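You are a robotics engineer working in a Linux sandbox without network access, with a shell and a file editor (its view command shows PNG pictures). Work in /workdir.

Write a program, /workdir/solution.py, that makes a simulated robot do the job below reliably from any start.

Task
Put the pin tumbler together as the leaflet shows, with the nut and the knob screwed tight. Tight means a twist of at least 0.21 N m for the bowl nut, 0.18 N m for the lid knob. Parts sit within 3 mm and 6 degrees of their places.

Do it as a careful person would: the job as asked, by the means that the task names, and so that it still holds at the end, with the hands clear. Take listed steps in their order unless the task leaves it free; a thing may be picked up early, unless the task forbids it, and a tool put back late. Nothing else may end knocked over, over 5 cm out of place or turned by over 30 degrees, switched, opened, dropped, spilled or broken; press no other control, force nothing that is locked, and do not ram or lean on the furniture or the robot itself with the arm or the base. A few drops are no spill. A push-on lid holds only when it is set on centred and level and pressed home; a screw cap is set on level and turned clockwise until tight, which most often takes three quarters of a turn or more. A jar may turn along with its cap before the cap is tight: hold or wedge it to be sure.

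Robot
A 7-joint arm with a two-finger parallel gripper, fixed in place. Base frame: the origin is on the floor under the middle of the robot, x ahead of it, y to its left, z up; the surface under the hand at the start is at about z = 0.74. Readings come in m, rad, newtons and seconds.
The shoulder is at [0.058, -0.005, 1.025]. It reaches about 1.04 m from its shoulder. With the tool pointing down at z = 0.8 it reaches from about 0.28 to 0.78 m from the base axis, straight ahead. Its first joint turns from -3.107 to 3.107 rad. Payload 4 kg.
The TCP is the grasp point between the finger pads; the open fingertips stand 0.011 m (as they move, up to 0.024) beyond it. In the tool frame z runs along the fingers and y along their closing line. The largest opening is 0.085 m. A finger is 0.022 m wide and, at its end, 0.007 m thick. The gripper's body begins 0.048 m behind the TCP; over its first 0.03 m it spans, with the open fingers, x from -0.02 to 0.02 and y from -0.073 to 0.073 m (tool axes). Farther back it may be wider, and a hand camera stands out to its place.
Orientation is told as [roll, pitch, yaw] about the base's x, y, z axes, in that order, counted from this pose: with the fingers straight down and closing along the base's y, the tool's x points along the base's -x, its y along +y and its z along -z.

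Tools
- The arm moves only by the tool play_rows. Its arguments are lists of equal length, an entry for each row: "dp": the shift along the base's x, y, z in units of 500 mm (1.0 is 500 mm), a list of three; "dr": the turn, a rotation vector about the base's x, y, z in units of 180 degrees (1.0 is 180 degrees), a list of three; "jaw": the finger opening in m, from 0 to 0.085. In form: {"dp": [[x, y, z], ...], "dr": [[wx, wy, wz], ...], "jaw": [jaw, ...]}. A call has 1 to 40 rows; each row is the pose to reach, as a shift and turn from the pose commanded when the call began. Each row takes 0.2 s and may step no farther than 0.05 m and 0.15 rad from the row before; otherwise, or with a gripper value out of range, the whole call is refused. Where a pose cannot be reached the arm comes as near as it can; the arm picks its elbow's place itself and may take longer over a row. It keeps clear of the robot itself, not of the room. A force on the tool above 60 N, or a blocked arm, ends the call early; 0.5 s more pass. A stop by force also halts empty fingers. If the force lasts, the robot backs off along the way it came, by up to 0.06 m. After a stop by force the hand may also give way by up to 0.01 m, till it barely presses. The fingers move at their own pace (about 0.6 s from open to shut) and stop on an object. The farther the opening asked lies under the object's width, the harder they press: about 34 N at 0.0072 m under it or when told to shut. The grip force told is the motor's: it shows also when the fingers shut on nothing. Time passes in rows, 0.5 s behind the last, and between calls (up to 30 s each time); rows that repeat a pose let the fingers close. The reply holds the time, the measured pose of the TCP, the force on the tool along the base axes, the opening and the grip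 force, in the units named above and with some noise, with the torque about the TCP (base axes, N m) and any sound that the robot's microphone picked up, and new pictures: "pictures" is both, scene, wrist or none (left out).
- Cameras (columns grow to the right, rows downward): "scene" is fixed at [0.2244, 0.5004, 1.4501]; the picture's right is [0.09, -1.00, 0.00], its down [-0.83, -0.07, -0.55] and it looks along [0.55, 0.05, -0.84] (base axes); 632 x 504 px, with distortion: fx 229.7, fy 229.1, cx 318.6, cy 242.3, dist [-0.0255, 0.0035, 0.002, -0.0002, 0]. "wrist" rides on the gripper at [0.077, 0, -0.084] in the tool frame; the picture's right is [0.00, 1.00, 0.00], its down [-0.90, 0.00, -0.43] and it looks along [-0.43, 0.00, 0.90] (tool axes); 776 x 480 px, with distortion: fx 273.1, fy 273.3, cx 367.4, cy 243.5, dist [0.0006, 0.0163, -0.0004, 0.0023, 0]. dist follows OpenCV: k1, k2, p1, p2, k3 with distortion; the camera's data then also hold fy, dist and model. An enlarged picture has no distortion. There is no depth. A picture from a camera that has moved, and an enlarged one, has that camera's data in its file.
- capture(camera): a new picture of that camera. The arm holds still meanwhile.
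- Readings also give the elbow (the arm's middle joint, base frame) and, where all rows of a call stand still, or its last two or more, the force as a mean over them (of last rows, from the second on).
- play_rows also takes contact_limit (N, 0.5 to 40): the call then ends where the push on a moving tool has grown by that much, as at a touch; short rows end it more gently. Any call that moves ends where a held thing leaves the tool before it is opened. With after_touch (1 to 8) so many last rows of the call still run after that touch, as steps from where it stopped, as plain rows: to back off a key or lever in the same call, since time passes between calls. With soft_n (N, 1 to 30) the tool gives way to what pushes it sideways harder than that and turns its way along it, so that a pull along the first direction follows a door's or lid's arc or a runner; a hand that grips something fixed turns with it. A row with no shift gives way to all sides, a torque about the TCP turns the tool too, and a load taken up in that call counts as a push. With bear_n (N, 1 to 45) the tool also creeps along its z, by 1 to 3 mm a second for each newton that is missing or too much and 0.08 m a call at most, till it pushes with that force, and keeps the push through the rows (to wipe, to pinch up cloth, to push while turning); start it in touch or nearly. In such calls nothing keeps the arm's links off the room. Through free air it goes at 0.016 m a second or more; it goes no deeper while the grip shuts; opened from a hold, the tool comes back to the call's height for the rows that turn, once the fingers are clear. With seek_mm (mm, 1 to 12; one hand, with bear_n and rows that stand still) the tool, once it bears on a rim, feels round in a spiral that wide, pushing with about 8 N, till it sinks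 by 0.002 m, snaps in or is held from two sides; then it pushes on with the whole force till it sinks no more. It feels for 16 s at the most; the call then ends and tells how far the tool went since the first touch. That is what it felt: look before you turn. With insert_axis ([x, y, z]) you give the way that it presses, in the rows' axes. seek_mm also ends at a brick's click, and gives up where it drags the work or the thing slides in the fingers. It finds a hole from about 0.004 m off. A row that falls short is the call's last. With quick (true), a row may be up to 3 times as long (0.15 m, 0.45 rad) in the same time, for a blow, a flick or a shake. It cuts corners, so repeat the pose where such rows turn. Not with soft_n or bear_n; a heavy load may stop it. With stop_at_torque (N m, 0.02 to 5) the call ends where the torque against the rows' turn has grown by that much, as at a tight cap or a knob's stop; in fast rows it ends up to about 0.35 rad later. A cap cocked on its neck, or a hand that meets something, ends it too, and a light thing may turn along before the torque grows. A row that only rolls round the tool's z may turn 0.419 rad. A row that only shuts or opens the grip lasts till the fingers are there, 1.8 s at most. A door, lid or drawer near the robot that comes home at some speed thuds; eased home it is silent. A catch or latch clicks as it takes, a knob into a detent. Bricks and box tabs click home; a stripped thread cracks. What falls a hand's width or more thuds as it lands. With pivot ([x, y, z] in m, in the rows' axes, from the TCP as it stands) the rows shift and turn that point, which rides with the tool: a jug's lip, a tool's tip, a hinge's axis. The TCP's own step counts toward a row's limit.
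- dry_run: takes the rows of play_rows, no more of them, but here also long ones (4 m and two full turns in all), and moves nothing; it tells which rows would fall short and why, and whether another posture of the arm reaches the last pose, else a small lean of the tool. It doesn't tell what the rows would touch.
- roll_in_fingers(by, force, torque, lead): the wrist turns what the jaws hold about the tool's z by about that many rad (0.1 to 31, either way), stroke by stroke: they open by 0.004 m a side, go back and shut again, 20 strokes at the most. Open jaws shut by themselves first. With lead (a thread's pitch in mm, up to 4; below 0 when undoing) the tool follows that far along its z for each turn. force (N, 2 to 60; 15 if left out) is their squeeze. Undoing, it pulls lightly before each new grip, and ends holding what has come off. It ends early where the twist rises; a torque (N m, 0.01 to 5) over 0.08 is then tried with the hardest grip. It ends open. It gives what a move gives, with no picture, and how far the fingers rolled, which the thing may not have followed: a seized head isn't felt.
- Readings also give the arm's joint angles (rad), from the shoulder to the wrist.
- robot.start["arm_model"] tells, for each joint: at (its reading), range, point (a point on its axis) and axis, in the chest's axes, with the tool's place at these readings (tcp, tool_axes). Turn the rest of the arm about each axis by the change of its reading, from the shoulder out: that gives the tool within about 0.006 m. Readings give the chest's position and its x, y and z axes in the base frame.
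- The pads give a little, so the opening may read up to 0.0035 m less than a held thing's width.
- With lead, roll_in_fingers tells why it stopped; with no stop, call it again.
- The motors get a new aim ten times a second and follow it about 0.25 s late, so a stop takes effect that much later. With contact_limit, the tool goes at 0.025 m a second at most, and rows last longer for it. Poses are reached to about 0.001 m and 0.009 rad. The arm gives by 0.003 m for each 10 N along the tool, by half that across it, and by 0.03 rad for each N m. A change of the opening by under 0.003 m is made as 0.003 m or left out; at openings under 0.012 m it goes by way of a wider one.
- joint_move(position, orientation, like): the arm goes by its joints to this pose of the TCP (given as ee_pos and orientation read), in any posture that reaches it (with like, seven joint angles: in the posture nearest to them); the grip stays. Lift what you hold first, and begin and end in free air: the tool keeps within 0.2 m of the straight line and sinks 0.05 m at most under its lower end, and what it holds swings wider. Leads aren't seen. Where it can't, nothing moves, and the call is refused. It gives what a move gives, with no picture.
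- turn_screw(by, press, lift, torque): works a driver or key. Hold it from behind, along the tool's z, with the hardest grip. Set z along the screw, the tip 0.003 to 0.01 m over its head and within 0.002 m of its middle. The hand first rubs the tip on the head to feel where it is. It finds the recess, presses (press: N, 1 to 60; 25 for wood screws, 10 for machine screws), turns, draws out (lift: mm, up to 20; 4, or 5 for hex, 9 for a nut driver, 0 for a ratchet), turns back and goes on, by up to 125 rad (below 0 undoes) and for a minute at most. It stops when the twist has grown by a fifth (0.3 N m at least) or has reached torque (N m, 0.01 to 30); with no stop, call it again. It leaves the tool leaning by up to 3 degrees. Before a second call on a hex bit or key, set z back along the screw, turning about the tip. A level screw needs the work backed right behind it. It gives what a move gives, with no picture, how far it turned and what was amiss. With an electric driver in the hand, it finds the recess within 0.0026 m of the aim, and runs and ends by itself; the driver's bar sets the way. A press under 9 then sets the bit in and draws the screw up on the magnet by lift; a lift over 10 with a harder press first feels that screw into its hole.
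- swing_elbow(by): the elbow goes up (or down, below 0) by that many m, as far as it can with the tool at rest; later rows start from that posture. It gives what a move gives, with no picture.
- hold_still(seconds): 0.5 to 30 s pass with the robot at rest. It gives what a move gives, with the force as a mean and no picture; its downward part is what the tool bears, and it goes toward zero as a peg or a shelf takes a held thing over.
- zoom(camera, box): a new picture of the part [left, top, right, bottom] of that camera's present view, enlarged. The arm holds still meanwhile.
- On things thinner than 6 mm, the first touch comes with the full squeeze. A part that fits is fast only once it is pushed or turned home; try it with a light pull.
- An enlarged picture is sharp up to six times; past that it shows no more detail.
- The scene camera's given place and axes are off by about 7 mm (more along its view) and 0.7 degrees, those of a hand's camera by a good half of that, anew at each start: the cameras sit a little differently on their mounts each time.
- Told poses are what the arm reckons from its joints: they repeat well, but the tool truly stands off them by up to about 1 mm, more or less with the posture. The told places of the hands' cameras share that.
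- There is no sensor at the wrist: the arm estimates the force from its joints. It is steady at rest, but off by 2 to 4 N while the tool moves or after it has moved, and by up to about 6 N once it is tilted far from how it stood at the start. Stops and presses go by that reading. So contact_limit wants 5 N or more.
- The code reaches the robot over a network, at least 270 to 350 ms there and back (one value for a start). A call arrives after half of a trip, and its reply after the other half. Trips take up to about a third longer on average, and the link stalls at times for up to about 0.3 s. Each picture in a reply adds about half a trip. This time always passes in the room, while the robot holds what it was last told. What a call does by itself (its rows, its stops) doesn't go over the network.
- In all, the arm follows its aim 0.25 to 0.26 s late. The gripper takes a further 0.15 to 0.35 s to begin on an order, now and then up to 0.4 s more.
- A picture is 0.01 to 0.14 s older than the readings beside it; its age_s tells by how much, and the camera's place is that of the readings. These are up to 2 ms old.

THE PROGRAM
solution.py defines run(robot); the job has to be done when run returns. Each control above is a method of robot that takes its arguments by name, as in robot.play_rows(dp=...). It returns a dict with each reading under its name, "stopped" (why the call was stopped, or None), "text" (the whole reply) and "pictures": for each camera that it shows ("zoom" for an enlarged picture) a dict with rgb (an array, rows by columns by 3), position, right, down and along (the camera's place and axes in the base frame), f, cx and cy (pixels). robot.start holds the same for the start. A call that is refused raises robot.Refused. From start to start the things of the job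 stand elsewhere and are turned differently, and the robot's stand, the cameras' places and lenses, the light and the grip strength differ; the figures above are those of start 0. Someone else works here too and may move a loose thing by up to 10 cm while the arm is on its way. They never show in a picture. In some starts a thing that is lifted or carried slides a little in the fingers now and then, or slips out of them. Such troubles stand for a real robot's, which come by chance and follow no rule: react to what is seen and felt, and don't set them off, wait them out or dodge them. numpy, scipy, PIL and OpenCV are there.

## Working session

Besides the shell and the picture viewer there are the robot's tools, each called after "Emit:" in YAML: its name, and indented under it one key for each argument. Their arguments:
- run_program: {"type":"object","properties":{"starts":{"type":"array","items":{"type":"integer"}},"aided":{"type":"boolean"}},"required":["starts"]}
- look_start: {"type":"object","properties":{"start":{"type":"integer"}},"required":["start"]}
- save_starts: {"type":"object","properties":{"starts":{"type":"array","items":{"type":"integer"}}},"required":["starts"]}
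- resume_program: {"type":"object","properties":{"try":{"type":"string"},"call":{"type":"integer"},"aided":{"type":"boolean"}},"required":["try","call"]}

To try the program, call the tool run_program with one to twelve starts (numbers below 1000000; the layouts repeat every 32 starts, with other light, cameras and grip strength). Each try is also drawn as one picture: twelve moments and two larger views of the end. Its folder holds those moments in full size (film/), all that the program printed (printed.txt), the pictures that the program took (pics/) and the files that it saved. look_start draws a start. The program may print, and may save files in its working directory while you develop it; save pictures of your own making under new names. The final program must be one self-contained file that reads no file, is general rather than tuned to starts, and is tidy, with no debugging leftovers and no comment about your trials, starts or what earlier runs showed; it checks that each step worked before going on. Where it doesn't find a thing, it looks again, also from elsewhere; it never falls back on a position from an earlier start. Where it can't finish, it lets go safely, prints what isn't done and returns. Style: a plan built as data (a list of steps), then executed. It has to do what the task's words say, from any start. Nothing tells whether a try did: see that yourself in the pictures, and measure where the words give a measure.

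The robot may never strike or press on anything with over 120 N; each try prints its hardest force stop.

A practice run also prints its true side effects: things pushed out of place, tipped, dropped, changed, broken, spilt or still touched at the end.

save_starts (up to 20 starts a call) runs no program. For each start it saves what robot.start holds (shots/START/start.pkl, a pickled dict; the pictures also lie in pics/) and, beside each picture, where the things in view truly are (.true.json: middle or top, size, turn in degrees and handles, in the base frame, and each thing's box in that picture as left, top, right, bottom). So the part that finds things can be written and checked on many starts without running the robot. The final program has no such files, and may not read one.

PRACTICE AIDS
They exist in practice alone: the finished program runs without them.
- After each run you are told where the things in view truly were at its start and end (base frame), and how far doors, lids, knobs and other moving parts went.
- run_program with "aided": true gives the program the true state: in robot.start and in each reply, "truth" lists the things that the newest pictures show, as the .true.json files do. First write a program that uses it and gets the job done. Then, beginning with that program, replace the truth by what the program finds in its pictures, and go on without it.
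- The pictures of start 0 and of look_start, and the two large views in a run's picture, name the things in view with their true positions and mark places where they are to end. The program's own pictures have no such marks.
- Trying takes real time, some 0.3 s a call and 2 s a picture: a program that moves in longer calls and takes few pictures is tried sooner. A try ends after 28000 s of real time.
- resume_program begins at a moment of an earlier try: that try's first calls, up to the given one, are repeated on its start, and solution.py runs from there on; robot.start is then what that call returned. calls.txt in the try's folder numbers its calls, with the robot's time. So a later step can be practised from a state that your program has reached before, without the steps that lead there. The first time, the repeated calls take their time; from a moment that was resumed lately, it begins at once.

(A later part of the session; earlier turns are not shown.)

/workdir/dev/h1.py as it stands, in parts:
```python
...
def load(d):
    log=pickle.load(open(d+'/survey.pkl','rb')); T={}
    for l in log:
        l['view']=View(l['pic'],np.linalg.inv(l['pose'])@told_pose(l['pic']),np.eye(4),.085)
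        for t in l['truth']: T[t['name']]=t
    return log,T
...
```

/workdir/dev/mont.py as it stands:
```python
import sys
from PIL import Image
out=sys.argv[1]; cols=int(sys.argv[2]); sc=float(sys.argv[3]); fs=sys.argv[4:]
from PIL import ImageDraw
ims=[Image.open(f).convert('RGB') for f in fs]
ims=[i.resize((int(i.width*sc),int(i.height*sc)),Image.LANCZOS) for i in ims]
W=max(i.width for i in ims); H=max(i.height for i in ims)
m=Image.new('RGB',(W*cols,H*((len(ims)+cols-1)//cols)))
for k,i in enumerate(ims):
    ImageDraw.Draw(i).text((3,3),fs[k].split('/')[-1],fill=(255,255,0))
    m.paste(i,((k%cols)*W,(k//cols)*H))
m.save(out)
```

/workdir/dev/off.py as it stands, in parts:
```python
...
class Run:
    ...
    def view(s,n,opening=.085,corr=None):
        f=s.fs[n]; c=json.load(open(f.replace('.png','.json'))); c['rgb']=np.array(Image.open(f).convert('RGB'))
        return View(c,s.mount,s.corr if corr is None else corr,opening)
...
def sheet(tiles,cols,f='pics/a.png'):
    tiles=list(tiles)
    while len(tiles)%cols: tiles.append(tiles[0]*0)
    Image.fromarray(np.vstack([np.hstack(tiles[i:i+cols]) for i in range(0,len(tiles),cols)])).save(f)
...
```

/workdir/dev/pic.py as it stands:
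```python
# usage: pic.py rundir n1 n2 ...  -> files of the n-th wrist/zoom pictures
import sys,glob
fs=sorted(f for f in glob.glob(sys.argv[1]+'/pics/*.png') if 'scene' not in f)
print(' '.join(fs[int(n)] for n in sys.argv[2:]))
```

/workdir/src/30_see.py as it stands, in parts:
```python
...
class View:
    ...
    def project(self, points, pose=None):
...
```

```bash
cd /workdir; sed -n '/137.4 TROUBLE/,$p' runs/015_start12/log.txt | cut -c1-230 | head -70
```

```text
 137.4 TROUBLE the spring has slipped out of the fingers
 141.2    arm [ 587.1  356.5 1030.8] lean 25 tw 0.0 F [0.1, 0.9, -0.9] Tz -0.07 op 85.0 q [-0.5  0.4  0.9 -0.2] miss [-0.4  0.4  0.3] 0.2 
 141.2  measure #31 base q 0.69 [615.4 374.9 740. ] yaw -0 tilt 0.0 off [0.2 0.2 0. ] TRUE [615 375] foot 740 yaw -45 tilt 0
 144.4    arm [ 550.3  177.4 1030.9] lean 26 tw 0.0 F [0.7, 0.3, -0.3] Tz 0.03 op 85.0 q [-0.4  0.2  0.7 -0.2] miss [-0.3  0.2  0.4] 0.4 
 144.4  measure #32 spring q 0.89 [582.5 187.3 740. ] yaw 0 tilt 0.0 off [ 0.5 -1.2  0. ] TRUE [582 188] foot 748 yaw -55 tilt 0
 148.4    arm [582.9 186.9 847.8] lean 0 tw -1.0 F [1.4, 1.8, -0.8] Tz -0.01 op 34.9 q [-0.1  0.1  1.  -1.1] miss [ 0.4 -0.4 -0.4] 0.4 
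 149.8    arm [582.1 186.9 813.6] lean 0 tw -1.0 F [-0.5, 1.1, -0.2] Tz -0.04 op 34.9 q [-0.1  0.1  0.9 -1.1] miss [-0.4 -0.4 -0.2] 0.4 
 149.8  measure #33 spring q 0.64 [577.5 191.6 740. ] yaw 0 tilt 0.0 off [-5.   4.3  0. ] TRUE [582 188] foot 748 yaw -55 tilt 0
 153.2    arm [577.9 191.2 772.4] lean 0 tw -1.0 F [-1.1, -0.6, -0.4] Tz 0.00 op 34.9 q [-0.1  0.1  0.8 -1.1] miss [ 0.4 -0.4 -0.4] 0.3 
 154.8    arm [577.7 191.7 772.7] lean 0 tw -1.0 F [-0.3, -0.8, -0.6] Tz -0.05 op 18.4 q [-0.1  0.1  0.8 -1.1] miss [0.1 0.2 0. ] 0.3 
 154.8  measure #34 spring q 0.57 None off None TRUE [583 188] foot 748 yaw -55 tilt 1
 157.4    arm [577.5 191.5 881.5] lean 0 tw -1.0 F [0.1, 0.1, -1.6] Tz -0.20 op 18.4 q [-0.1  0.1  1.1 -1.1] miss [-0.1 -0.   0.8] 0.2 
 161.2    arm [555.4 375.3 880.3] lean 0 tw -0.0 F [0.0, 1.1, -0.6] Tz -0.07 op 18.4 q [-0.4  0.4  1.3 -0.2] miss [-0.3 -0.  -0.4] 0.5 
 161.2  measure #35 base q 0.88 [615.  374.2 740. ] yaw -0 tilt 0.0 off [-0.2 -0.5  0. ] TRUE [615 375] foot 740 yaw -45 tilt 0
 161.2  held #36 spring q 0.56 None TRUE [561 379] foot 856 yaw 19 tilt 1
 163.5    arm [555.6 375.5 880.8] lean 0 tw -0.0 F [0.1, 0.8, -0.8] Tz -0.10 op 18.4 q [-0.4  0.4  1.3 -0.2] miss [-0.   0.2  0.2] 0.3 
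 165.3    arm [555.9 375.2 838.9] lean 1 tw -0.0 F [-1.0, -1.3, -0.6] Tz -0.01 op 18.4 q [-0.4  0.4  1.2 -0.2] miss [ 0.2 -0.1 -0.8] 0.3 
 165.3  held #37 spring q 0.52 None TRUE [561 379] foot 814 yaw 19 tilt 1
 167.1    arm [556.  375.2 839.4] lean 1 tw -0.0 F [-1.1, -1.4, -0.4] Tz -0.01 op 18.4 q [-0.4  0.4  1.2 -0.2] miss [ 0.2 -0.1 -0.1] 0.3 
 169.2    arm [555.7 375.6 827.9] lean 1 tw -0.0 F [-0.4, -1.3, 0.2] Tz -0.11 op 18.4 q [-0.4  0.4  1.2 -0.2] miss [-0.1  0.3 13.2] 0.2 stopped in row 6: the force on the tool changed by as much as was asked; the commanded pose no
 169.2  held #38 spring q 0.55 None TRUE [561 379] foot 803 yaw 19 tilt 1
 170.9    arm [555.9 375.7 827.9] lean 1 tw -0.0 F [-0.3, -1.3, -0.2] Tz -0.10 op 18.4 q [-0.4  0.4  1.2 -0.2] miss [0.2 0.1 0. ] 0.0 
 172.2    arm [556.1 375.9 827.8] lean 1 tw -0.0 F [-0.6, -1.8, 0.3] Tz -0.16 op 18.4 q [-0.4  0.4  1.2 -0.2] miss [ 0.3  0.3 13.1] 0.0 stopped in row 3: the force on the tool changed by as much as was asked; the commanded pose no
 172.2  held #39 spring q 0.59 None TRUE [561 380] foot 803 yaw 20 tilt 1
 174.0    arm [555.9 375.  827.6] lean 1 tw -0.0 F [-0.4, -1.6, 0.2] Tz -0.16 op 18.4 q [-0.4  0.4  1.2 -0.2] miss [-0.2 -0.9 -0.2] 0.1 
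 175.3    arm [556.  375.4 840.2] lean 1 tw -0.0 F [-1.0, -1.4, -1.9] Tz -0.17 op 18.4 q [-0.4  0.4  1.2 -0.2] miss [-0.  -0.2  0.4] 0.1 
 175.3  held #40 spring q 0.58 None TRUE [561 379] foot 815 yaw 20 tilt 1
 177.0    arm [556.  375.2 839.9] lean 1 tw -0.0 F [-0.9, -1.4, -2.0] Tz -0.16 op 18.4 q [-0.4  0.4  1.2 -0.2] miss [-0.  -0.4 -0. ] 0.1 
 178.0    arm [556.4 376.2 839.7] lean 1 tw -0.0 F [-1.7, -0.9, -1.2] Tz -0.16 op 18.4 q [-0.4  0.4  1.2 -0.2] miss [-0.3  0.1 -0.2] 0.0 
 179.0    arm [557.5 375.3 839.6] lean 1 tw -0.0 F [-2.4, -1.0, 0.0] Tz -0.13 op 18.4 q [-0.4  0.4  1.2 -0.2] miss [ 0.5 -0.7 -0.3] 0.0 
 180.0    arm [556.2 376.1 839.4] lean 1 tw -0.0 F [-1.9, -0.6, 0.3] Tz -0.07 op 18.4 q [-0.4  0.4  1.2 -0.2] miss [-0.5 -0.2 -0.4] 0.0 
 182.2    arm [556.6 376.4 827.7] lean 1 tw -0.0 F [-0.5, -0.6, -0.7] Tz -0.02 op 18.4 q [-0.4  0.4  1.2 -0.2] miss [ 0.   0.1 12.7] 0.1 stopped in row 7: the force on the tool changed by as much as was asked; the commanded pose n
 182.2  held #41 spring q 0.50 None TRUE [562 380] foot 803 yaw 20 tilt 1
 184.0    arm [556.7 376.5 827.7] lean 1 tw -0.0 F [-0.5, -0.5, -1.0] Tz -0.02 op 18.4 q [-0.4  0.4  1.2 -0.2] miss [0.1 0.1 0. ] 0.1 
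 185.5    arm [557.  376.8 827.7] lean 1 tw -0.0 F [-0.1, -1.4, -0.6] Tz -0.04 op 18.4 q [-0.4  0.4  1.2 -0.2] miss [ 0.4  0.4 13. ] 0.1 stopped in row 3: the force on the tool changed by as much as was asked; the commanded pose n
 185.5  held #42 spring q 0.50 None TRUE [562 380] foot 803 yaw 20 tilt 1
 187.3    arm [557.1 376.8 827.7] lean 1 tw -0.0 F [0.0, -1.3, -1.0] Tz -0.04 op 18.4 q [-0.4  0.4  1.2 -0.2] miss [0.1 0.  0. ] 0.0 
 188.5    arm [556.6 376.2 839.6] lean 1 tw -0.0 F [-1.5, 0.6, -0.3] Tz -0.11 op 18.4 q [-0.4  0.4  1.2 -0.2] miss [-0.4 -0.6 -0.1] 0.1 
 188.5  held #43 spring q 0.53 None TRUE [562 380] foot 815 yaw 20 tilt 1
 190.3    arm [556.7 376.1 839.3] lean 1 tw -0.0 F [-1.4, 0.5, -0.3] Tz -0.12 op 18.4 q [-0.4  0.4  1.2 -0.2] miss [-0.2 -0.5 -0.4] 0.0 
 191.3    arm [554.9 374.8 839.7] lean 0 tw -0.0 F [0.5, 1.4, 0.4] Tz -0.09 op 18.4 q [-0.4  0.4  1.2 -0.2] miss [0.2 0.3 0. ] 0.3 
 191.3  held #44 spring q 0.53 None TRUE [559 378] foot 814 yaw 20 tilt 0
 193.0    arm [554.3 374.  839.7] lean 0 tw -0.0 F [-0.2, 0.9, -0.3] Tz -0.10 op 18.4 q [-0.4  0.4  1.2 -0.2] miss [-0.4 -0.6  0. ] 0.2 
 194.0    arm [554.7 375.1 839.2] lean 0 tw -0.0 F [-0.5, 0.2, 0.1] Tz -0.13 op 18.4 q [-0.4  0.4  1.2 -0.2] miss [-0.1  0.2 -0.5] 0.1 
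 196.2    arm [555.5 375.5 827.9] lean 0 tw -0.0 F [-0.9, -0.8, 0.7] Tz 0.07 op 18.4 q [-0.4  0.4  1.2 -0.2] miss [ 0.7  0.5 12.9] 0.1 stopped in row 7: the force on the tool changed by as much as was asked; the commanded pose now
 196.2  held #45 spring q 0.50 None TRUE [560 379] foot 803 yaw 20 tilt 0
 197.9    arm [555.  374.8 827.8] lean 0 tw -0.0 F [-0.9, -0.4, 1.0] Tz 0.00 op 18.4 q [-0.4  0.4  1.2 -0.2] miss [-0.5 -0.7 -0.1] 0.0 
 199.4    arm [555.2 375.2 827.8] lean 0 tw -0.0 F [-1.2, -0.5, 1.6] Tz 0.06 op 18.4 q [-0.4  0.4  1.2 -0.2] miss [-0.1 -0.1 13. ] 0.1 stopped in row 3: the force on the tool changed by as much as was asked; the commanded pose now
 199.4  held #46 spring q 0.53 None TRUE [560 379] foot 803 yaw 20 tilt 0
 201.1    arm [555.1 375.  827.8] lean 0 tw -0.0 F [-1.4, -0.5, 1.1] Tz 0.07 op 18.4 q [-0.4  0.4  1.2 -0.2] miss [-0.1 -0.2  0. ] 0.1 
 202.3    arm [554.9 375.  839.7] lean 0 tw -0.0 F [-0.4, -1.0, -1.2] Tz -0.17 op 18.4 q [-0.4  0.4  1.2 -0.2] miss [-0.3 -0.1  0. ] 0.0 
 202.3  held #47 spring q 0.55 None TRUE [560 379] foot 815 yaw 20 tilt 0
 204.1    arm [554.9 374.9 839.4] lean 0 tw -0.0 F [-0.5, -1.0, -1.0] Tz -0.16 op 18.4 q [-0.4  0.4  1.2 -0.2] miss [-0.2 -0.2 -0.3] 0.0 
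 205.1    arm [554.4 376.3 839.1] lean 0 tw -0.0 F [-1.0, -1.3, -1.4] Tz -0.12 op 18.4 q [-0.4  0.4  1.2 -0.2] miss [-0.6  0.2 -0.5] 0.0 
 207.2    arm [554.9 376.8 827.7] lean 0 tw -0.0 F [-0.1, -0.2, 0.2] Tz 0.06 op 18.4 q [-0.4  0.4  1.2 -0.2] miss [ 0.1  0.6 12.6] 0.0 stopped in row 7: the force on the tool changed by as much as was asked; the commanded pose now
 207.2  held #48 spring q 0.55 None TRUE [560 380] foot 803 yaw 20 tilt 0
 208.9    arm [554.4 375.5 827.8] lean 0 tw -0.0 F [-0.6, -0.2, -0.6] Tz -0.02 op 18.4 q [-0.4  0.4  1.2 -0.2] miss [-0.5 -1.3  0.1] 0.0 
 210.5    arm [554.9 376.1 827.8] lean 0 tw -0.0 F [-0.6, -0.3, 0.4] Tz -0.04 op 18.4 q [-0.4  0.4  1.2 -0.2] miss [ 0.1 -0.3 13.2] 0.0 stopped in row 4: the force on the tool changed by as much as was asked; the commanded pose no
 210.5  held #49 spring q 0.55 None TRUE [560 380] foot 803 yaw 20 tilt 0
 212.2    arm [555.  376.1 827.8] lean 0 tw -0.0 F [-0.5, -0.2, 0.0] Tz -0.04 op 18.4 q [-0.4  0.4  1.2 -0.2] miss [0.1 0.  0. ] 0.0 
 213.4    arm [554.8 376.1 839.8] lean 0 tw -0.0 F [0.9, -0.7, -0.7] Tz -0.19 op 18.4 q [-0.4  0.4  1.2 -0.2] miss [-0.1  0.   0.1] 0.0 
 213.4  held #50 spring q 0.56 None TRUE [560 380] foot 815 yaw 20 tilt 0
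 215.2    arm [554.8 376.1 839.5] lean 0 tw -0.0 F [1.1, -0.7, -0.5] Tz -0.20 op 18.4 q [-0.4  0.4  1.2 -0.2] miss [-0.1  0.  -0.2] 0.0 
 216.2    arm [556.1 374.  839.1] lean 1 tw -0.0 F [-0.2, -0.8, -1.8] Tz -0.15 op 18.4 q [-0.4  0.4  1.2 -0.2] miss [-0.4 -0.3 -0.6] 0.6 
 216.2  held #51 spring q 0.58 None TRUE [561 378] foot 814 yaw 20 tilt 1
 217.9    arm [556.  374.1 839.2] lean 1 tw -0.0 F [-0.2, -0.9, -1.9] Tz -0.14 op 18.4 q [-0.4  0.4  1.2 -0.2] miss [-0.4 -0.1 -0.3] 0.4 
 218.9    arm [556.9 374.8 839.5] lean 1 tw -0.0 F [-1.0, -1.1, -2.1] Tz -0.16 op 18.4 q [-0.4  0.4  1.2 -0.2] miss [0.2 0.5 0.1] 0.3 
 219.9    arm [556.7 374.4 839.5] lean 1 tw -0.0 F [-1.3, -1.4, -1.4] Tz -0.13 op 18.4 q [-0.4  0.4  1.2 -0.2] miss [0.1 0.4 0.1] 0.2 
 222.0    arm [556.9 373.9 827.8] lean 0 tw -0.0 F [-1.5, -0.8, 2.6] Tz -0.03 op 18.4 q [-0.4  0.4  1.2 -0.2] miss [ 0.2 -0.3 13.1] 0.1 stopped in row 6: the force on the tool changed by as much as was asked; the commanded pose no
 222.0  held #52 spring q 0.55 None TRUE [562 378] foot 803 yaw 20 tilt 1
```

```bash
cd /workdir; python dev/mont.py pics/a.png 3 0.6 $(python dev/pic.py runs/016_start1 28 33 43) $(python dev/pic.py runs/016_start2 28 33 38) $(python dev/pic.py runs/016_start4 33 38 48); python dev/mont.py pics/b.png 3 0.6 $(python dev/pic.py runs/016_start11 34 39 44 53 58 68) $(python dev/pic.py runs/016_start1 53 65)  $(python dev/pic.py runs/016_start4 67); python -c "
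from PIL import Image; print(Image.open('pics/a.png').size)"
```

```text
(1395, 864)
```

View /workdir/pics/a.png

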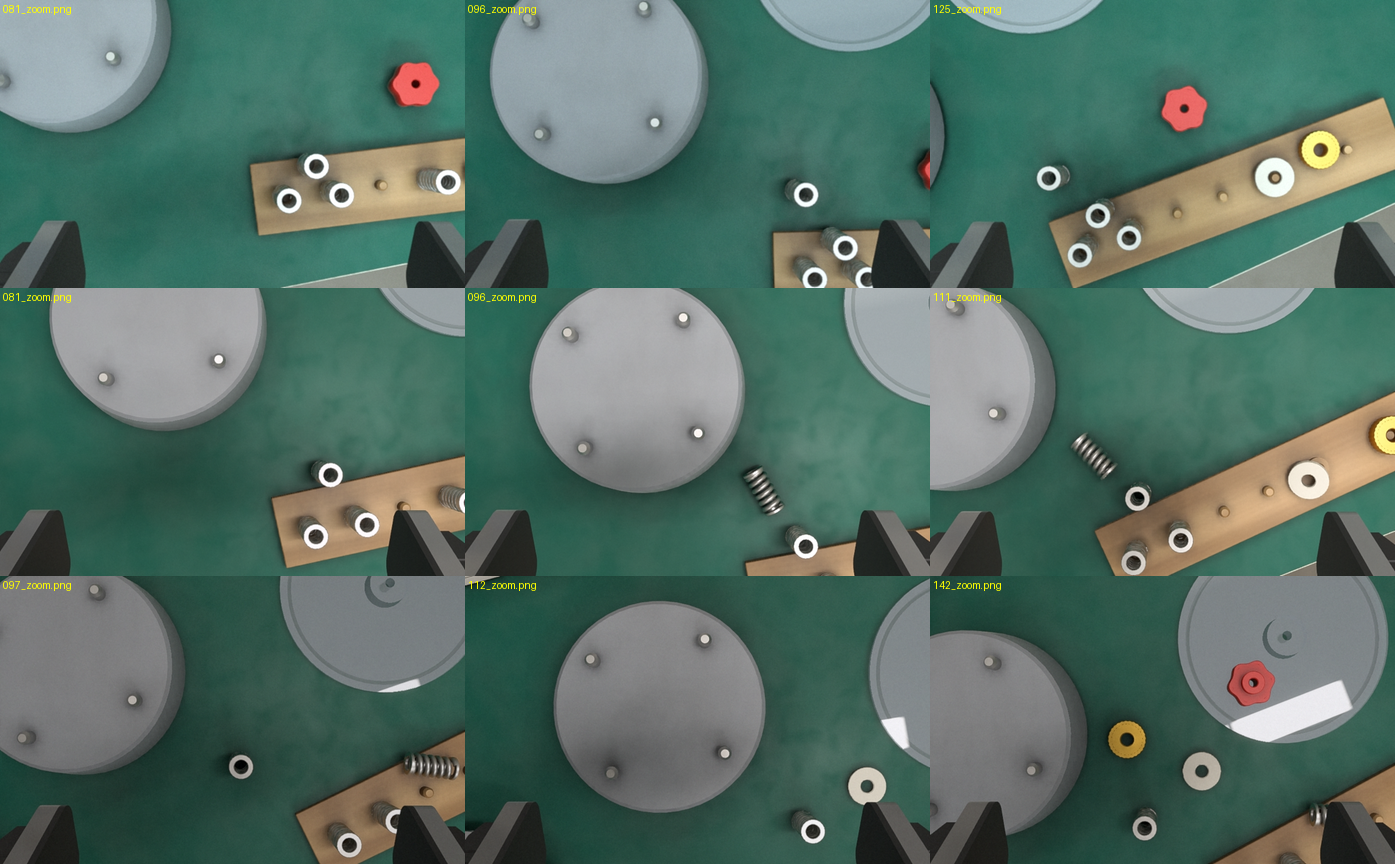

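View /workdir/pics/b.png

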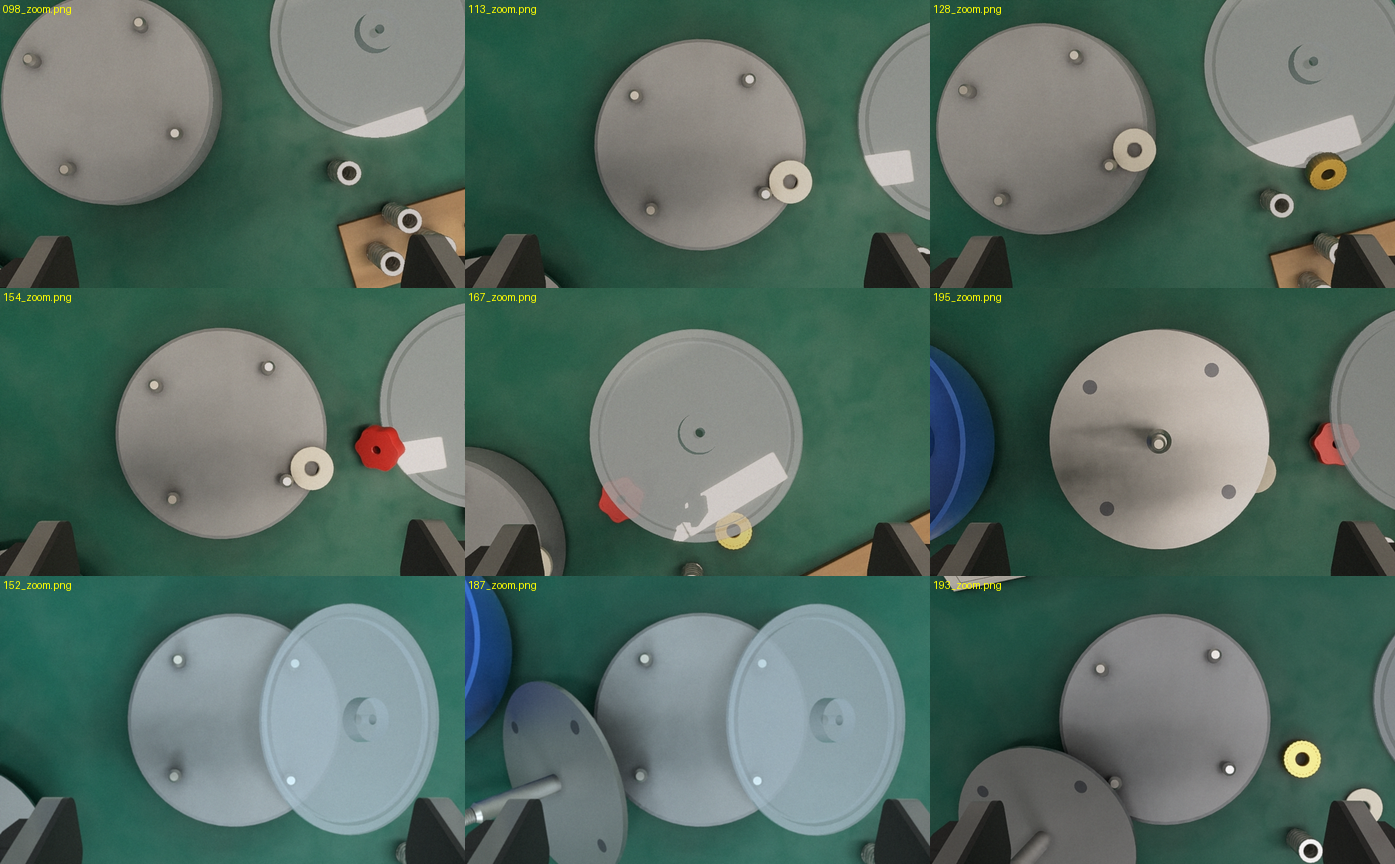

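```bash
cd /workdir; python - <<'E'
exec(open('dev/off.py').read())
tiles=[]
for d,n,c in (('runs/016_start2',33,[.469,.243,.75]),('runs/016_start2',38,[.469,.243,.75]),('runs/016_start4',33,[.6,.084,.758])):
    r=Run(d); v=r.view(n); p=v.project(np.array(c)); print(v.focal,v.size,p,v.position)
    x,y=p.astype(int); im=np.pad(v.rgb,((80,80),(80,80),(0,0)))[y+10:y+150,x+10:x+150]
    tiles.append(cv2.resize(im,None,fx=3.3,fy=3.3,interpolation=cv2.INTER_CUBIC))
sheet(tiles,3)
E
```

```text
[796.3 796.3] [776 481] [501.44 337.26] [0.47 0.31 1.15]
[795.9 795.9] [776 481] [276.25 278.48] [0.51 0.2  1.15]
[800.9 800.9] [776 481] [718.36 316.55] [0.56 0.24 1.15]
```

View /workdir/pics/a.png

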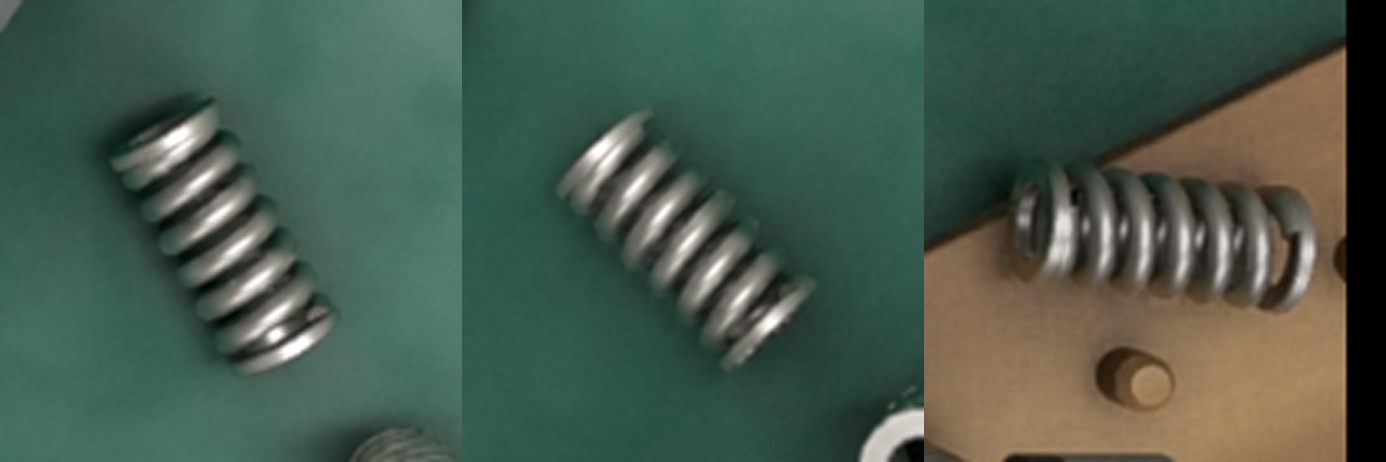

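```bash
cd /workdir; ls shots | tr '\n' ' '; python - <<'E'
import glob,json,re,numpy as np
TRUE={'base':'tumbler base','board':'spring board','motor deck':'motor deck','bowl':'tumbler bowl','lid':'tumbler lid','lid knob':'lid knob','washer':'thick washer','bowl nut':'bowl nut'}
for d in sorted(glob.glob('runs/01[1-6]_*')):
    s=d.split('start')[1]
    fs=glob.glob(f'shots/{s}/**/*scene*.true.json',recursive=True)
    if not fs: print(d,'no shot'); continue
    T=json.load(open(fs[0])); T=T if isinstance(T,list) else T.get('things',T)
    out=[];seen=set()
    for l in open(d+'/log.txt'):
        m=re.search(r'measure #\d+ (.*?) q .*TRUE \[([^\]]*)\] foot (\d+)',l)
        if m and m.group(1) in TRUE and int(m.group(3))<760:
            t=[t for t in T if t['name']==TRUE[m.group(1)]]
            if not t: continue
            e=np.hypot(*(np.array(t[0]['centre'][:2])*1000-[float(x) for x in m.group(2).split()]))
            if e>6 and m.group(1) not in seen: seen.add(m.group(1)); out.append((m.group(1),l.split()[0],round(e)))
    print(d,out)
E
```

```text
0 1 10 11 12 13 14 15 2 3 4 5 6 7 8 9 Traceback (most recent call last):
  File "<stdin>", line 9, in <module>
FileNotFoundError: [Errno 2] No such file or directory: 'runs/011_start10/log.txt'
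```

```bash
cd /workdir; python - <<'E'
import glob,json,re,os,numpy as np
TRUE={'base':'tumbler base','board':'spring board','motor deck':'motor deck','bowl':'tumbler bowl','lid':'tumbler lid','lid knob':'lid knob','washer':'thick washer','bowl nut':'bowl nut'}
for d in sorted(glob.glob('runs/01[1-6]_*')):
    s=d.split('start')[1]
    fs=glob.glob(f'shots/{s}/**/*scene*.true.json',recursive=True)
    if not fs or not os.path.exists(d+'/log.txt'): continue
    T=json.load(open(fs[0])); T=T if isinstance(T,list) else T.get('things',T)
    out=[];seen=set()
    for l in open(d+'/log.txt'):
        m=re.search(r'measure #\d+ (.*?) q .*TRUE \[([^\]]*)\] foot (\d+)',l)
        if m and m.group(1) in TRUE and int(m.group(3))<760:
            t=[t for t in T if t['name']==TRUE[m.group(1)]]
            if not t: continue
            e=np.hypot(*(np.array(t[0]['centre'][:2])*1000-[float(x) for x in m.group(2).split()]))
            if e>6 and m.group(1) not in seen: seen.add(m.group(1)); out.append((m.group(1),l.split()[0],round(e)))
    print(d,out)
E
```

```text
runs/013_start12 []
runs/013_start13 []
runs/013_start3 []
runs/013_start7 []
runs/014_start1 []
runs/014_start12 [('motor deck', '214.6', 104), ('bowl', '264.1', 9)]
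runs/014_start13 []
runs/014_start2 []
runs/014_start3 []
runs/014_start5 []
runs/014_start6 [('bowl', '272.4', 6)]
runs/014_start7 []
runs/015_start1 []
runs/015_start12 []
runs/015_start14 []
runs/015_start2 []
runs/016_start1 [('motor deck', '235.5', 13)]
runs/016_start11 [('lid knob', '192.3', 53)]
runs/016_start2 [('lid', '193.8', 98)]
runs/016_start4 [('bowl', '229.7', 56)]
```

```bash
cd /workdir; sed -n '/STEP lid knob/,/LANDED lid knob/p' runs/016_start11/log.txt | cut -c1-200; echo; sed -n '/STEP lid$/,/LANDED lid row/p' runs/016_start2/log.txt | cut -c1-200; echo;  sed -n '/STEP bowl/,/LANDED bowl/p' runs/016_start4/log.txt | cut -c1-200; grep MOVED runs/016*/log.txt | cut -c1-170
```

```text
 184.7 STEP lid knob
 190.4    arm [731.7 -25.2 847.9] lean 0 tw 0.0 F [0.3, -1.4, -0.8] Tz 0.01 op 52.1 q [-0.4  0.4  1.4 -0.1] miss [ 0.3 -0.1 -0.3] 0.4 
 192.3    arm [730.9 -25.5 794.5] lean 0 tw 0.0 F [1.1, 0.8, 1.8] Tz 0.07 op 52.1 q [-0.4  0.4  1.3 -0.2] miss [-0.5 -0.4  0. ] 0.1 
 192.3 MOVED lid knob [0.733, -0.024, 0.75] -20.0 -> [0.741, 0.028, 0.75] -9.0 tilt 0
 192.3  measure #45 lid knob q 0.12 None off None TRUE [741  28] foot 740 yaw -9 tilt 0
 194.8    arm [731.6 -24.8 807.2] lean 0 tw 0.0 F [1.5, -1.2, 1.0] Tz -0.11 op 52.1 q [-0.4  0.4  1.3 -0.2] miss [ 0.3  0.5 -0. ] 0.1 
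 197.2    arm [ 698.1  -23.9 1031.3] lean 25 tw 0.0 F [1.0, -1.1, 1.5] Tz 0.25 op 84.7 q [-0.5  0.4  0.9 -0.3] miss [ 0.1 -0.   0.8] 0.3 
 197.2  measure #46 lid knob q 0.15 None off None TRUE [741  28] foot 740 yaw -9 tilt 0
 199.3    arm [ 698.2  -23.5 1030.5] lean 25 tw 0.0 F [1.0, -1.2, 1.6] Tz 0.25 op 84.7 q [-0.5  0.4  0.9 -0.3] miss [ 0.2  0.4 -0.1] 0.3 
 201.8    arm [ 706.2   25.8 1029.8] lean 25 tw -0.0 F [1.7, -3.1, 0.1] Tz 0.26 op 84.7 q [-0.5  0.4  0.9 -0.3] miss [ 0.1  0.5 -0.8] 0.3 
 201.8  measure #48 lid knob q 0.85 [738.7  27.7 740. ] yaw -8 tilt 0.0 off [-0.8  1.1  0. ] TRUE [741  28] foot 740 yaw -9 tilt 0
 205.4    arm [738.5  27.6 806.7] lean 0 tw -0.0 F [-0.2, -1.7, -0.3] Tz 0.08 op 52.1 q [-0.4  0.4  1.3 -0.2] miss [-0.2 -0.1 -0.5] 0.3 
 206.5    arm [739.5  27.8 795.7] lean 0 tw -0.0 F [-1.2, -0.7, 2.2] Tz -0.06 op 52.1 q [-0.4  0.4  1.3 -0.2] miss [0.8 0.1 1.2] 0.2 
 206.5  measure #49 lid knob q 0.89 [739.6  27.8 740. ] yaw -8 tilt 0.0 off [1.  0.1 0. ] TRUE [741  28] foot 740 yaw -9 tilt 0
 209.6    arm [739.2  27.6 767.6] lean 0 tw -0.0 F [0.5, -1.0, 3.3] Tz -0.07 op 52.1 q [-0.4  0.4  1.2 -0.2] miss [-0.4 -0.2 -0.9] 0.2 
 211.9    arm [739.3  27.6 768. ] lean 0 tw -0.0 F [0.6, -1.0, 3.2] Tz -0.07 op 35.5 q [-0.4  0.4  1.2 -0.2] miss [-0.2 -0.1 -0.2] 0.1 
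 211.9  measure #50 lid knob q 0.85 [739.8  27.9 740. ] yaw -8 tilt 0.0 off [0.2 0.2 0. ] TRUE [741  28] foot 740 yaw -9 tilt 0
 214.7    arm [740.   27.1 851.4] lean 0 tw 0.0 F [0.5, -0.8, 1.0] Tz -0.01 op 35.5 q [-0.4  0.4  1.4 -0.1] miss [ 0.6 -0.6  0.4] 0.1 
 214.7 DROP at row 8 of 15
 218.4    arm [513.7 329.8 979.6] lean 0 tw 0.0 F [1.0, -1.9, 2.2] Tz 0.05 op 52.4 q [-0.6  0.4  1.4 -0.2] miss [ 5.6 -8.4 -3.4] 1.2 heard: thud
 218.4 TROUBLE the lid knob has slipped out of the fingers
 220.5    arm [ 486.6  310.  1030.2] lean 25 tw 0.0 F [1.1, -0.3, 0.2] Tz 0.06 op 85.1 q [-0.7  0.4  0.8 -0.3] miss [-0.3 -0.6 -0.3] 0.4 
 220.5 MOVED lid knob [0.741, 0.028, 0.75] -9.0 -> [0.578, 0.227, 0.755] 15.0 tilt 47
 220.5 LANDED lid knob row 13 src [739.8  27.9 740. ] hand [513.9 330.2 951.6] [([0.578, 0.227, 0.755], [0.73, 0.78], 47, 15.0)]

 188.1 STEP lid
 192.8    arm [687.  218.7 807.2] lean 0 tw 0.0 F [0.1, -0.2, 0.0] Tz 0.00 op 49.1 q [-0.5  0.5  1.3 -0.2] miss [1.1 0.4 0. ] 0.2 
 193.8    arm [686.6 218.4 796.5] lean 0 tw 0.0 F [1.2, 0.8, 2.2] Tz 0.02 op 49.1 q [-0.5  0.5  1.3 -0.2] miss [ 0.7  0.1 -0.3] 0.2 
 193.8  measure #49 lid q 0.09 None off None TRUE [785 221] foot 740 yaw 179 tilt 0
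 195.7    arm [686.3 218.9 807.4] lean 0 tw 0.0 F [0.2, 0.5, -2.4] Tz -0.12 op 49.1 q [-0.5  0.5  1.3 -0.2] miss [0.2 0.6 0.2] 0.1 
 198.2    arm [ 653.9  206.9 1030.7] lean 25 tw 0.0 F [-0.9, -0.2, -0.6] Tz -0.05 op 85.3 q [-0.7  0.5  0.9 -0.4] miss [-0.3 -0.5  0.1] 0.2 
 198.2  measure #50 lid q 0.10 None off None TRUE [785 221] foot 740 yaw 179 tilt 0
 199.7    arm [ 654.2  206.9 1030.3] lean 25 tw 0.0 F [-0.9, -0.1, -0.8] Tz -0.03 op 85.3 q [-0.7  0.5  0.9 -0.3] miss [-0.  -0.5 -0.3] 0.1 
 202.2    arm [ 752.2  212.6 1029.9] lean 25 tw 0.0 F [-0.9, -0.1, -0.6] Tz -0.09 op 85.3 q [-0.6  0.5  1.1 -0.3] miss [-0.2  0.4 -0.7] 0.1 
 202.2  measure #52 lid q 1.00 [783.5 222.6 740. ] yaw 0 tilt 0.0 off [-1.   0.8  0. ] TRUE [785 221] foot 740 yaw 179 tilt 0
 206.0    arm [782.5 222.3 808.4] lean 9 tw -0.0 F [0.9, -0.2, 0.8] Tz 0.01 op 49.1 q [-0.5  0.5  1.3 -0.1] miss [ 0.7  0.2 -0.3] 0.1 
 207.8    arm [781.8 222.  798. ] lean 9 tw -0.0 F [0.2, 0.0, 0.5] Tz 0.10 op 49.1 q [-0.5  0.5  1.3 -0.1] miss [ 0.  -0.1 -0.1] 0.1 
 207.8  measure #53 lid q 0.88 [784. 222. 740.] yaw 0 tilt 0.0 off [ 0.5 -0.6  0. ] TRUE [785 221] foot 740 yaw 179 tilt 0
 210.2    arm [782.3 221.7 775.1] lean 9 tw -0.0 F [-0.2, 0.0, 0.9] Tz -0.03 op 49.1 q [-0.5  0.5  1.2 -0.1] miss [ 0.   0.3 -0.5] 0.1 
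 211.9    arm [782.4 221.7 776. ] lean 9 tw 0.0 F [0.1, 0.0, 0.8] Tz 0.02 op 32.1 q [-0.5  0.5  1.2 -0.1] miss [0.1 0.2 0.5] 0.2 
 211.9  measure #54 lid q 0.91 [784.  222.1 740. ] yaw 0 tilt 0.0 off [0.  0.1 0. ] TRUE [785 221] foot 740 yaw 179 tilt 0
 214.2    arm [781.9 221.9 858.3] lean 9 tw 0.0 F [-0.3, 1.2, -2.2] Tz -0.08 op 32.1 q [-0.5  0.5  1.4 -0.1] miss [-0.4  0.3 -0.9] 0.1 
 214.2 DROP at row 8 of 15
 218.1    arm [479.2 368.5 986.5] lean 9 tw -0.0 F [-0.2, 1.1, -0.7] Tz -0.07 op 49.6 q [-0.7  0.5  1.2 -0.4] miss [ 7.7 -5.8 -4.5] 0.8 
 218.1 TROUBLE the lid has slipped out of the fingers
 219.9    arm [ 454.6  346.5 1031.6] lean 25 tw 0.0 F [0.3, -0.3, 0.4] Tz -0.10 op 85.3 q [-0.8  0.4  0.8 -0.4] miss [-0.6 -0.9  1. ] 0.2 
 219.9 MOVED tumbler lid [0.785, 0.221, 0.751] 179.0 -> [0.562, 0.294, 0.779] -164.0 tilt 21
 219.9 LANDED lid row 13 src [784.  222.1 740. ] hand [480.5 369.4 950.5] [([0.562, 0.294, 0.779], [0.725, 0.832], 21, -164.0)]

 221.9 STEP bowl
 228.4    arm [422.4 609.1 869.2] lean 0 tw -0.4 F [-0.6, -0.5, -1.4] Tz 0.08 op 27.6 q [-0.4  0.4  1.6 -0.5] miss [-0.6 -0.   0. ] 0.3 
 229.7    arm [423.2 608.8 860.7] lean 0 tw -0.4 F [0.6, -0.5, 0.1] Tz 0.15 op 27.6 q [-0.4  0.4  1.6 -0.5] miss [ 0.2 -0.3  0.6] 0.2 
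 229.7 MOVED tumbler bowl [0.374, 0.675, 0.782] 2.0 -> [0.399, 0.725, 0.782] 1.0 tilt 0
 229.7  measure #54 bowl q 0.13 None off None TRUE [399 725] foot 740 yaw 1 tilt 0
 231.4    arm [423.4 608.7 869.4] lean 0 tw -0.4 F [-0.5, -0.6, 0.0] Tz -0.13 op 27.6 q [-0.4  0.4  1.6 -0.5] miss [ 0.3 -0.3  0.2] 0.1 
 234.7    arm [ 359.8  645.8 1030.4] lean 25 tw -0.0 F [0.4, -1.7, 0.4] Tz 0.01 op 85.2 q [-0.6  0.5  1.1 -0.3] miss [ 0.3  0.1 -0.1] 0.3 
 234.7  measure #55 bowl q 0.22 None off None TRUE [399 725] foot 740 yaw 1 tilt 0
 236.5    arm [ 360.   645.3 1030.5] lean 25 tw -0.0 F [0.5, -2.1, 2.0] Tz 0.06 op 85.2 q [-0.6  0.5  1.1 -0.3] miss [ 0.5 -0.4  0. ] 0.2 
 239.7    arm [ 382.9  695.2 1030.1] lean 25 tw 0.0 F [1.0, -1.3, -0.2] Tz 0.25 op 85.2 q [-0.6  0.5  1.2 -0.2] miss [-0.6  0.5 -0.4] 0.2 
 239.7  measure #57 bowl q 1.00 [398.8 725.7 740. ] yaw 0 tilt 0.0 off [1.2 0.7 0. ] TRUE [399 725] foot 740 yaw 1 tilt 0
 245.2    arm [333.8 673.5 869.3] lean 6 tw 1.1 F [0.2, -1.2, -0.7] Tz -0.02 op 28.5 q [-0.8  0.7  1.5  0.9] miss [-0.3  0.  -1. ] 0.2 
 246.3    arm [333.9 672.6 861.7] lean 6 tw 1.0 F [-0.1, 1.1, -0.2] Tz -0.03 op 28.5 q [-0.8  0.7  1.6  1. ] miss [-0.2 -0.9  0.6] 0.3 
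 246.3  measure #58 bowl q 0.95 [399.1 725.2 740. ] yaw 0 tilt 0.0 off [ 0.3 -0.6  0. ] TRUE [399 725] foot 740 yaw 1 tilt 0
 249.9    arm [334.6 672.4 819.3] lean 6 tw 1.1 F [0.7, -0.9, -0.1] Tz 0.25 op 28.5 q [-0.8  0.6  1.5  0.9] miss [ 0.2 -0.5  0.2] 0.2 
 251.9    arm [334.6 672.4 819.5] lean 6 tw 1.1 F [1.0, -1.9, 1.7] Tz 0.17 op 2.1 q [-0.8  0.6  1.5  0.9] miss [ 0.2 -0.3  0.3] 0.2 
 251.9 MOVED tumbler bowl [0.399, 0.725, 0.782] 1.0 -> [0.396, 0.728, 0.782] 4.0 tilt 0
 251.9  measure #59 bowl q 0.80 [395.7 728.3 740. ] yaw 0 tilt 0.0 off [-3.4  3.1  0. ] TRUE [396 728] foot 740 yaw 4 tilt 0
 251.9 DROP at row 7 of 8
 255.5    arm [335.  672.8 990.5] lean 11 tw 1.1 F [-0.5, -1.7, -1.6] Tz -0.01 op 27.9 q [-0.7  0.6  1.6  1. ] miss [ 0.5  0.2 -0. ] 0.2 heard: thud
 255.5 TROUBLE the bowl has slipped out of the fingers
 260.0    arm [ 379.8  696.4 1030.1] lean 25 tw -0.0 F [-0.9, -1.1, -1.1] Tz 0.05 op 85.2 q [-0.6  0.5  1.2 -0.2] miss [-1.2  0.3 -0.4] 0.2 
 260.0 MOVED tumbler bowl [0.396, 0.728, 0.782] 4.0 -> [0.394, 0.737, 0.782] 5.0 tilt 0
 260.0 LANDED bowl row 7 src [395.7 728.3 740. ] hand [399.8 737.  920.8] [([0.394, 0.737, 0.782], [0.74, 0.824], 0, 5.0)]
runs/016_start1/log.txt: 172.6 MOVED bowl nut [0.608, 0.044, 0.754] -49.0 -> [0.6, 0.067, 0.753] -31.0 tilt 0
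runs/016_start1/log.txt: 189.2 MOVED lid knob [0.593, 0.183, 0.75] -115.0 -> [0.594, 0.162, 0.75] -118.0 tilt 0
runs/016_start1/log.txt: 207.8 MOVED tumbler lid [0.69, 0.358, 0.751] -62.0 -> [0.544, 0.38, 0.786] -56.0 tilt 27
runs/016_start1/log.txt: 230.2 MOVED motor deck [0.238, 0.517, 0.815] -24.0 -> [0.229, 0.507, 0.815] -18.0 tilt 0
runs/016_start1/log.txt: 230.2 MOVED tumbler bowl [0.314, 0.745, 0.782] -129.0 -> [0.339, 0.644, 0.782] -138.0 tilt 0
runs/016_start1/log.txt: 256.7 MOVED motor deck [0.23, 0.507, 0.816] -18.0 -> [0.336, 0.496, 0.827] -42.0 tilt 45
runs/016_start11/log.txt: 184.7 MOVED bowl nut [0.653, -0.076, 0.753] -47.0 -> [0.584, 0.123, 0.753] -9.0 tilt 33
runs/016_start11/log.txt: 192.3 MOVED lid knob [0.733, -0.024, 0.75] -20.0 -> [0.741, 0.028, 0.75] -9.0 tilt 0
runs/016_start11/log.txt: 220.5 MOVED lid knob [0.741, 0.028, 0.75] -9.0 -> [0.578, 0.227, 0.755] 15.0 tilt 47
runs/016_start11/log.txt: 237.7 MOVED tumbler lid [0.657, 0.176, 0.751] 123.0 -> [0.657, 0.176, 0.761] 120.0 tilt 7
runs/016_start11/log.txt: 237.7 MOVED bowl nut [0.584, 0.123, 0.753] -9.0 -> [0.587, 0.126, 0.745] -4.0 tilt 0
runs/016_start11/log.txt: 237.7 MOVED lid knob [0.579, 0.229, 0.755] 20.0 -> [0.588, 0.222, 0.75] 3.0 tilt 0
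runs/016_start11/log.txt: 250.4 MOVED tumbler bowl [0.315, 0.633, 0.782] -37.0 -> [0.314, 0.628, 0.782] -34.0 tilt 0
runs/016_start11/log.txt: 258.7 MOVED tumbler bowl [0.314, 0.628, 0.782] -34.0 -> [0.371, 0.511, 0.782] -46.0 tilt 0
runs/016_start2/log.txt: 153.5 MOVED thick washer [0.534, 0.07, 0.757] -42.0 -> [0.522, 0.075, 0.757] -55.0 tilt 26
runs/016_start2/log.txt: 176.2 MOVED tumbler lid [0.687, 0.217, 0.751] -175.0 -> [0.785, 0.221, 0.751] 179.0 tilt 0
runs/016_start2/log.txt: 188.1 MOVED lid knob [0.827, 0.066, 0.75] -79.0 -> [0.775, 0.059, 0.75] -73.0 tilt 0
runs/016_start2/log.txt: 219.9 MOVED tumbler lid [0.785, 0.221, 0.751] 179.0 -> [0.562, 0.294, 0.779] -164.0 tilt 21
runs/016_start2/log.txt: 237.4 MOVED tumbler bowl [0.306, 0.707, 0.782] 122.0 -> [0.314, 0.708, 0.782] 122.0 tilt 0
runs/016_start2/log.txt: 256.9 MOVED motor deck [0.203, 0.481, 0.815] -155.0 -> [0.325, 0.433, 0.815] 175.0 tilt 0
runs/016_start4/log.txt: 159.9 MOVED thick washer [0.647, 0.023, 0.757] -38.0 -> [0.589, 0.196, 0.742] 5.0 tilt 0
runs/016_start4/log.txt: 181.4 MOVED bowl nut [0.698, -0.017, 0.754] -38.0 -> [0.589, 0.264, 0.745] 21.0 tilt 0
runs/016_start4/log.txt: 205.0 MOVED lid knob [0.849, 0.083, 0.75] -178.0 -> [0.671, 0.19, 0.759] -174.0 tilt 180
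runs/016_start4/log.txt: 229.7 MOVED tumbler bowl [0.374, 0.675, 0.782] 2.0 -> [0.399, 0.725, 0.782] 1.0 tilt 0
runs/016_start4/log.txt: 251.9 MOVED tumbler bowl [0.399, 0.725, 0.782] 1.0 -> [0.396, 0.728, 0.782] 4.0 tilt 0
runs/016_start4/log.txt: 260.0 MOVED tumbler bowl [0.396, 0.728, 0.782] 4.0 -> [0.394, 0.737, 0.782] 5.0 tilt 0
runs/016_start4/log.txt: 281.8 MOVED motor deck [0.312, 0.406, 0.815] -132.0 -> [0.397, 0.393, 0.821] -132.0 tilt 24
```

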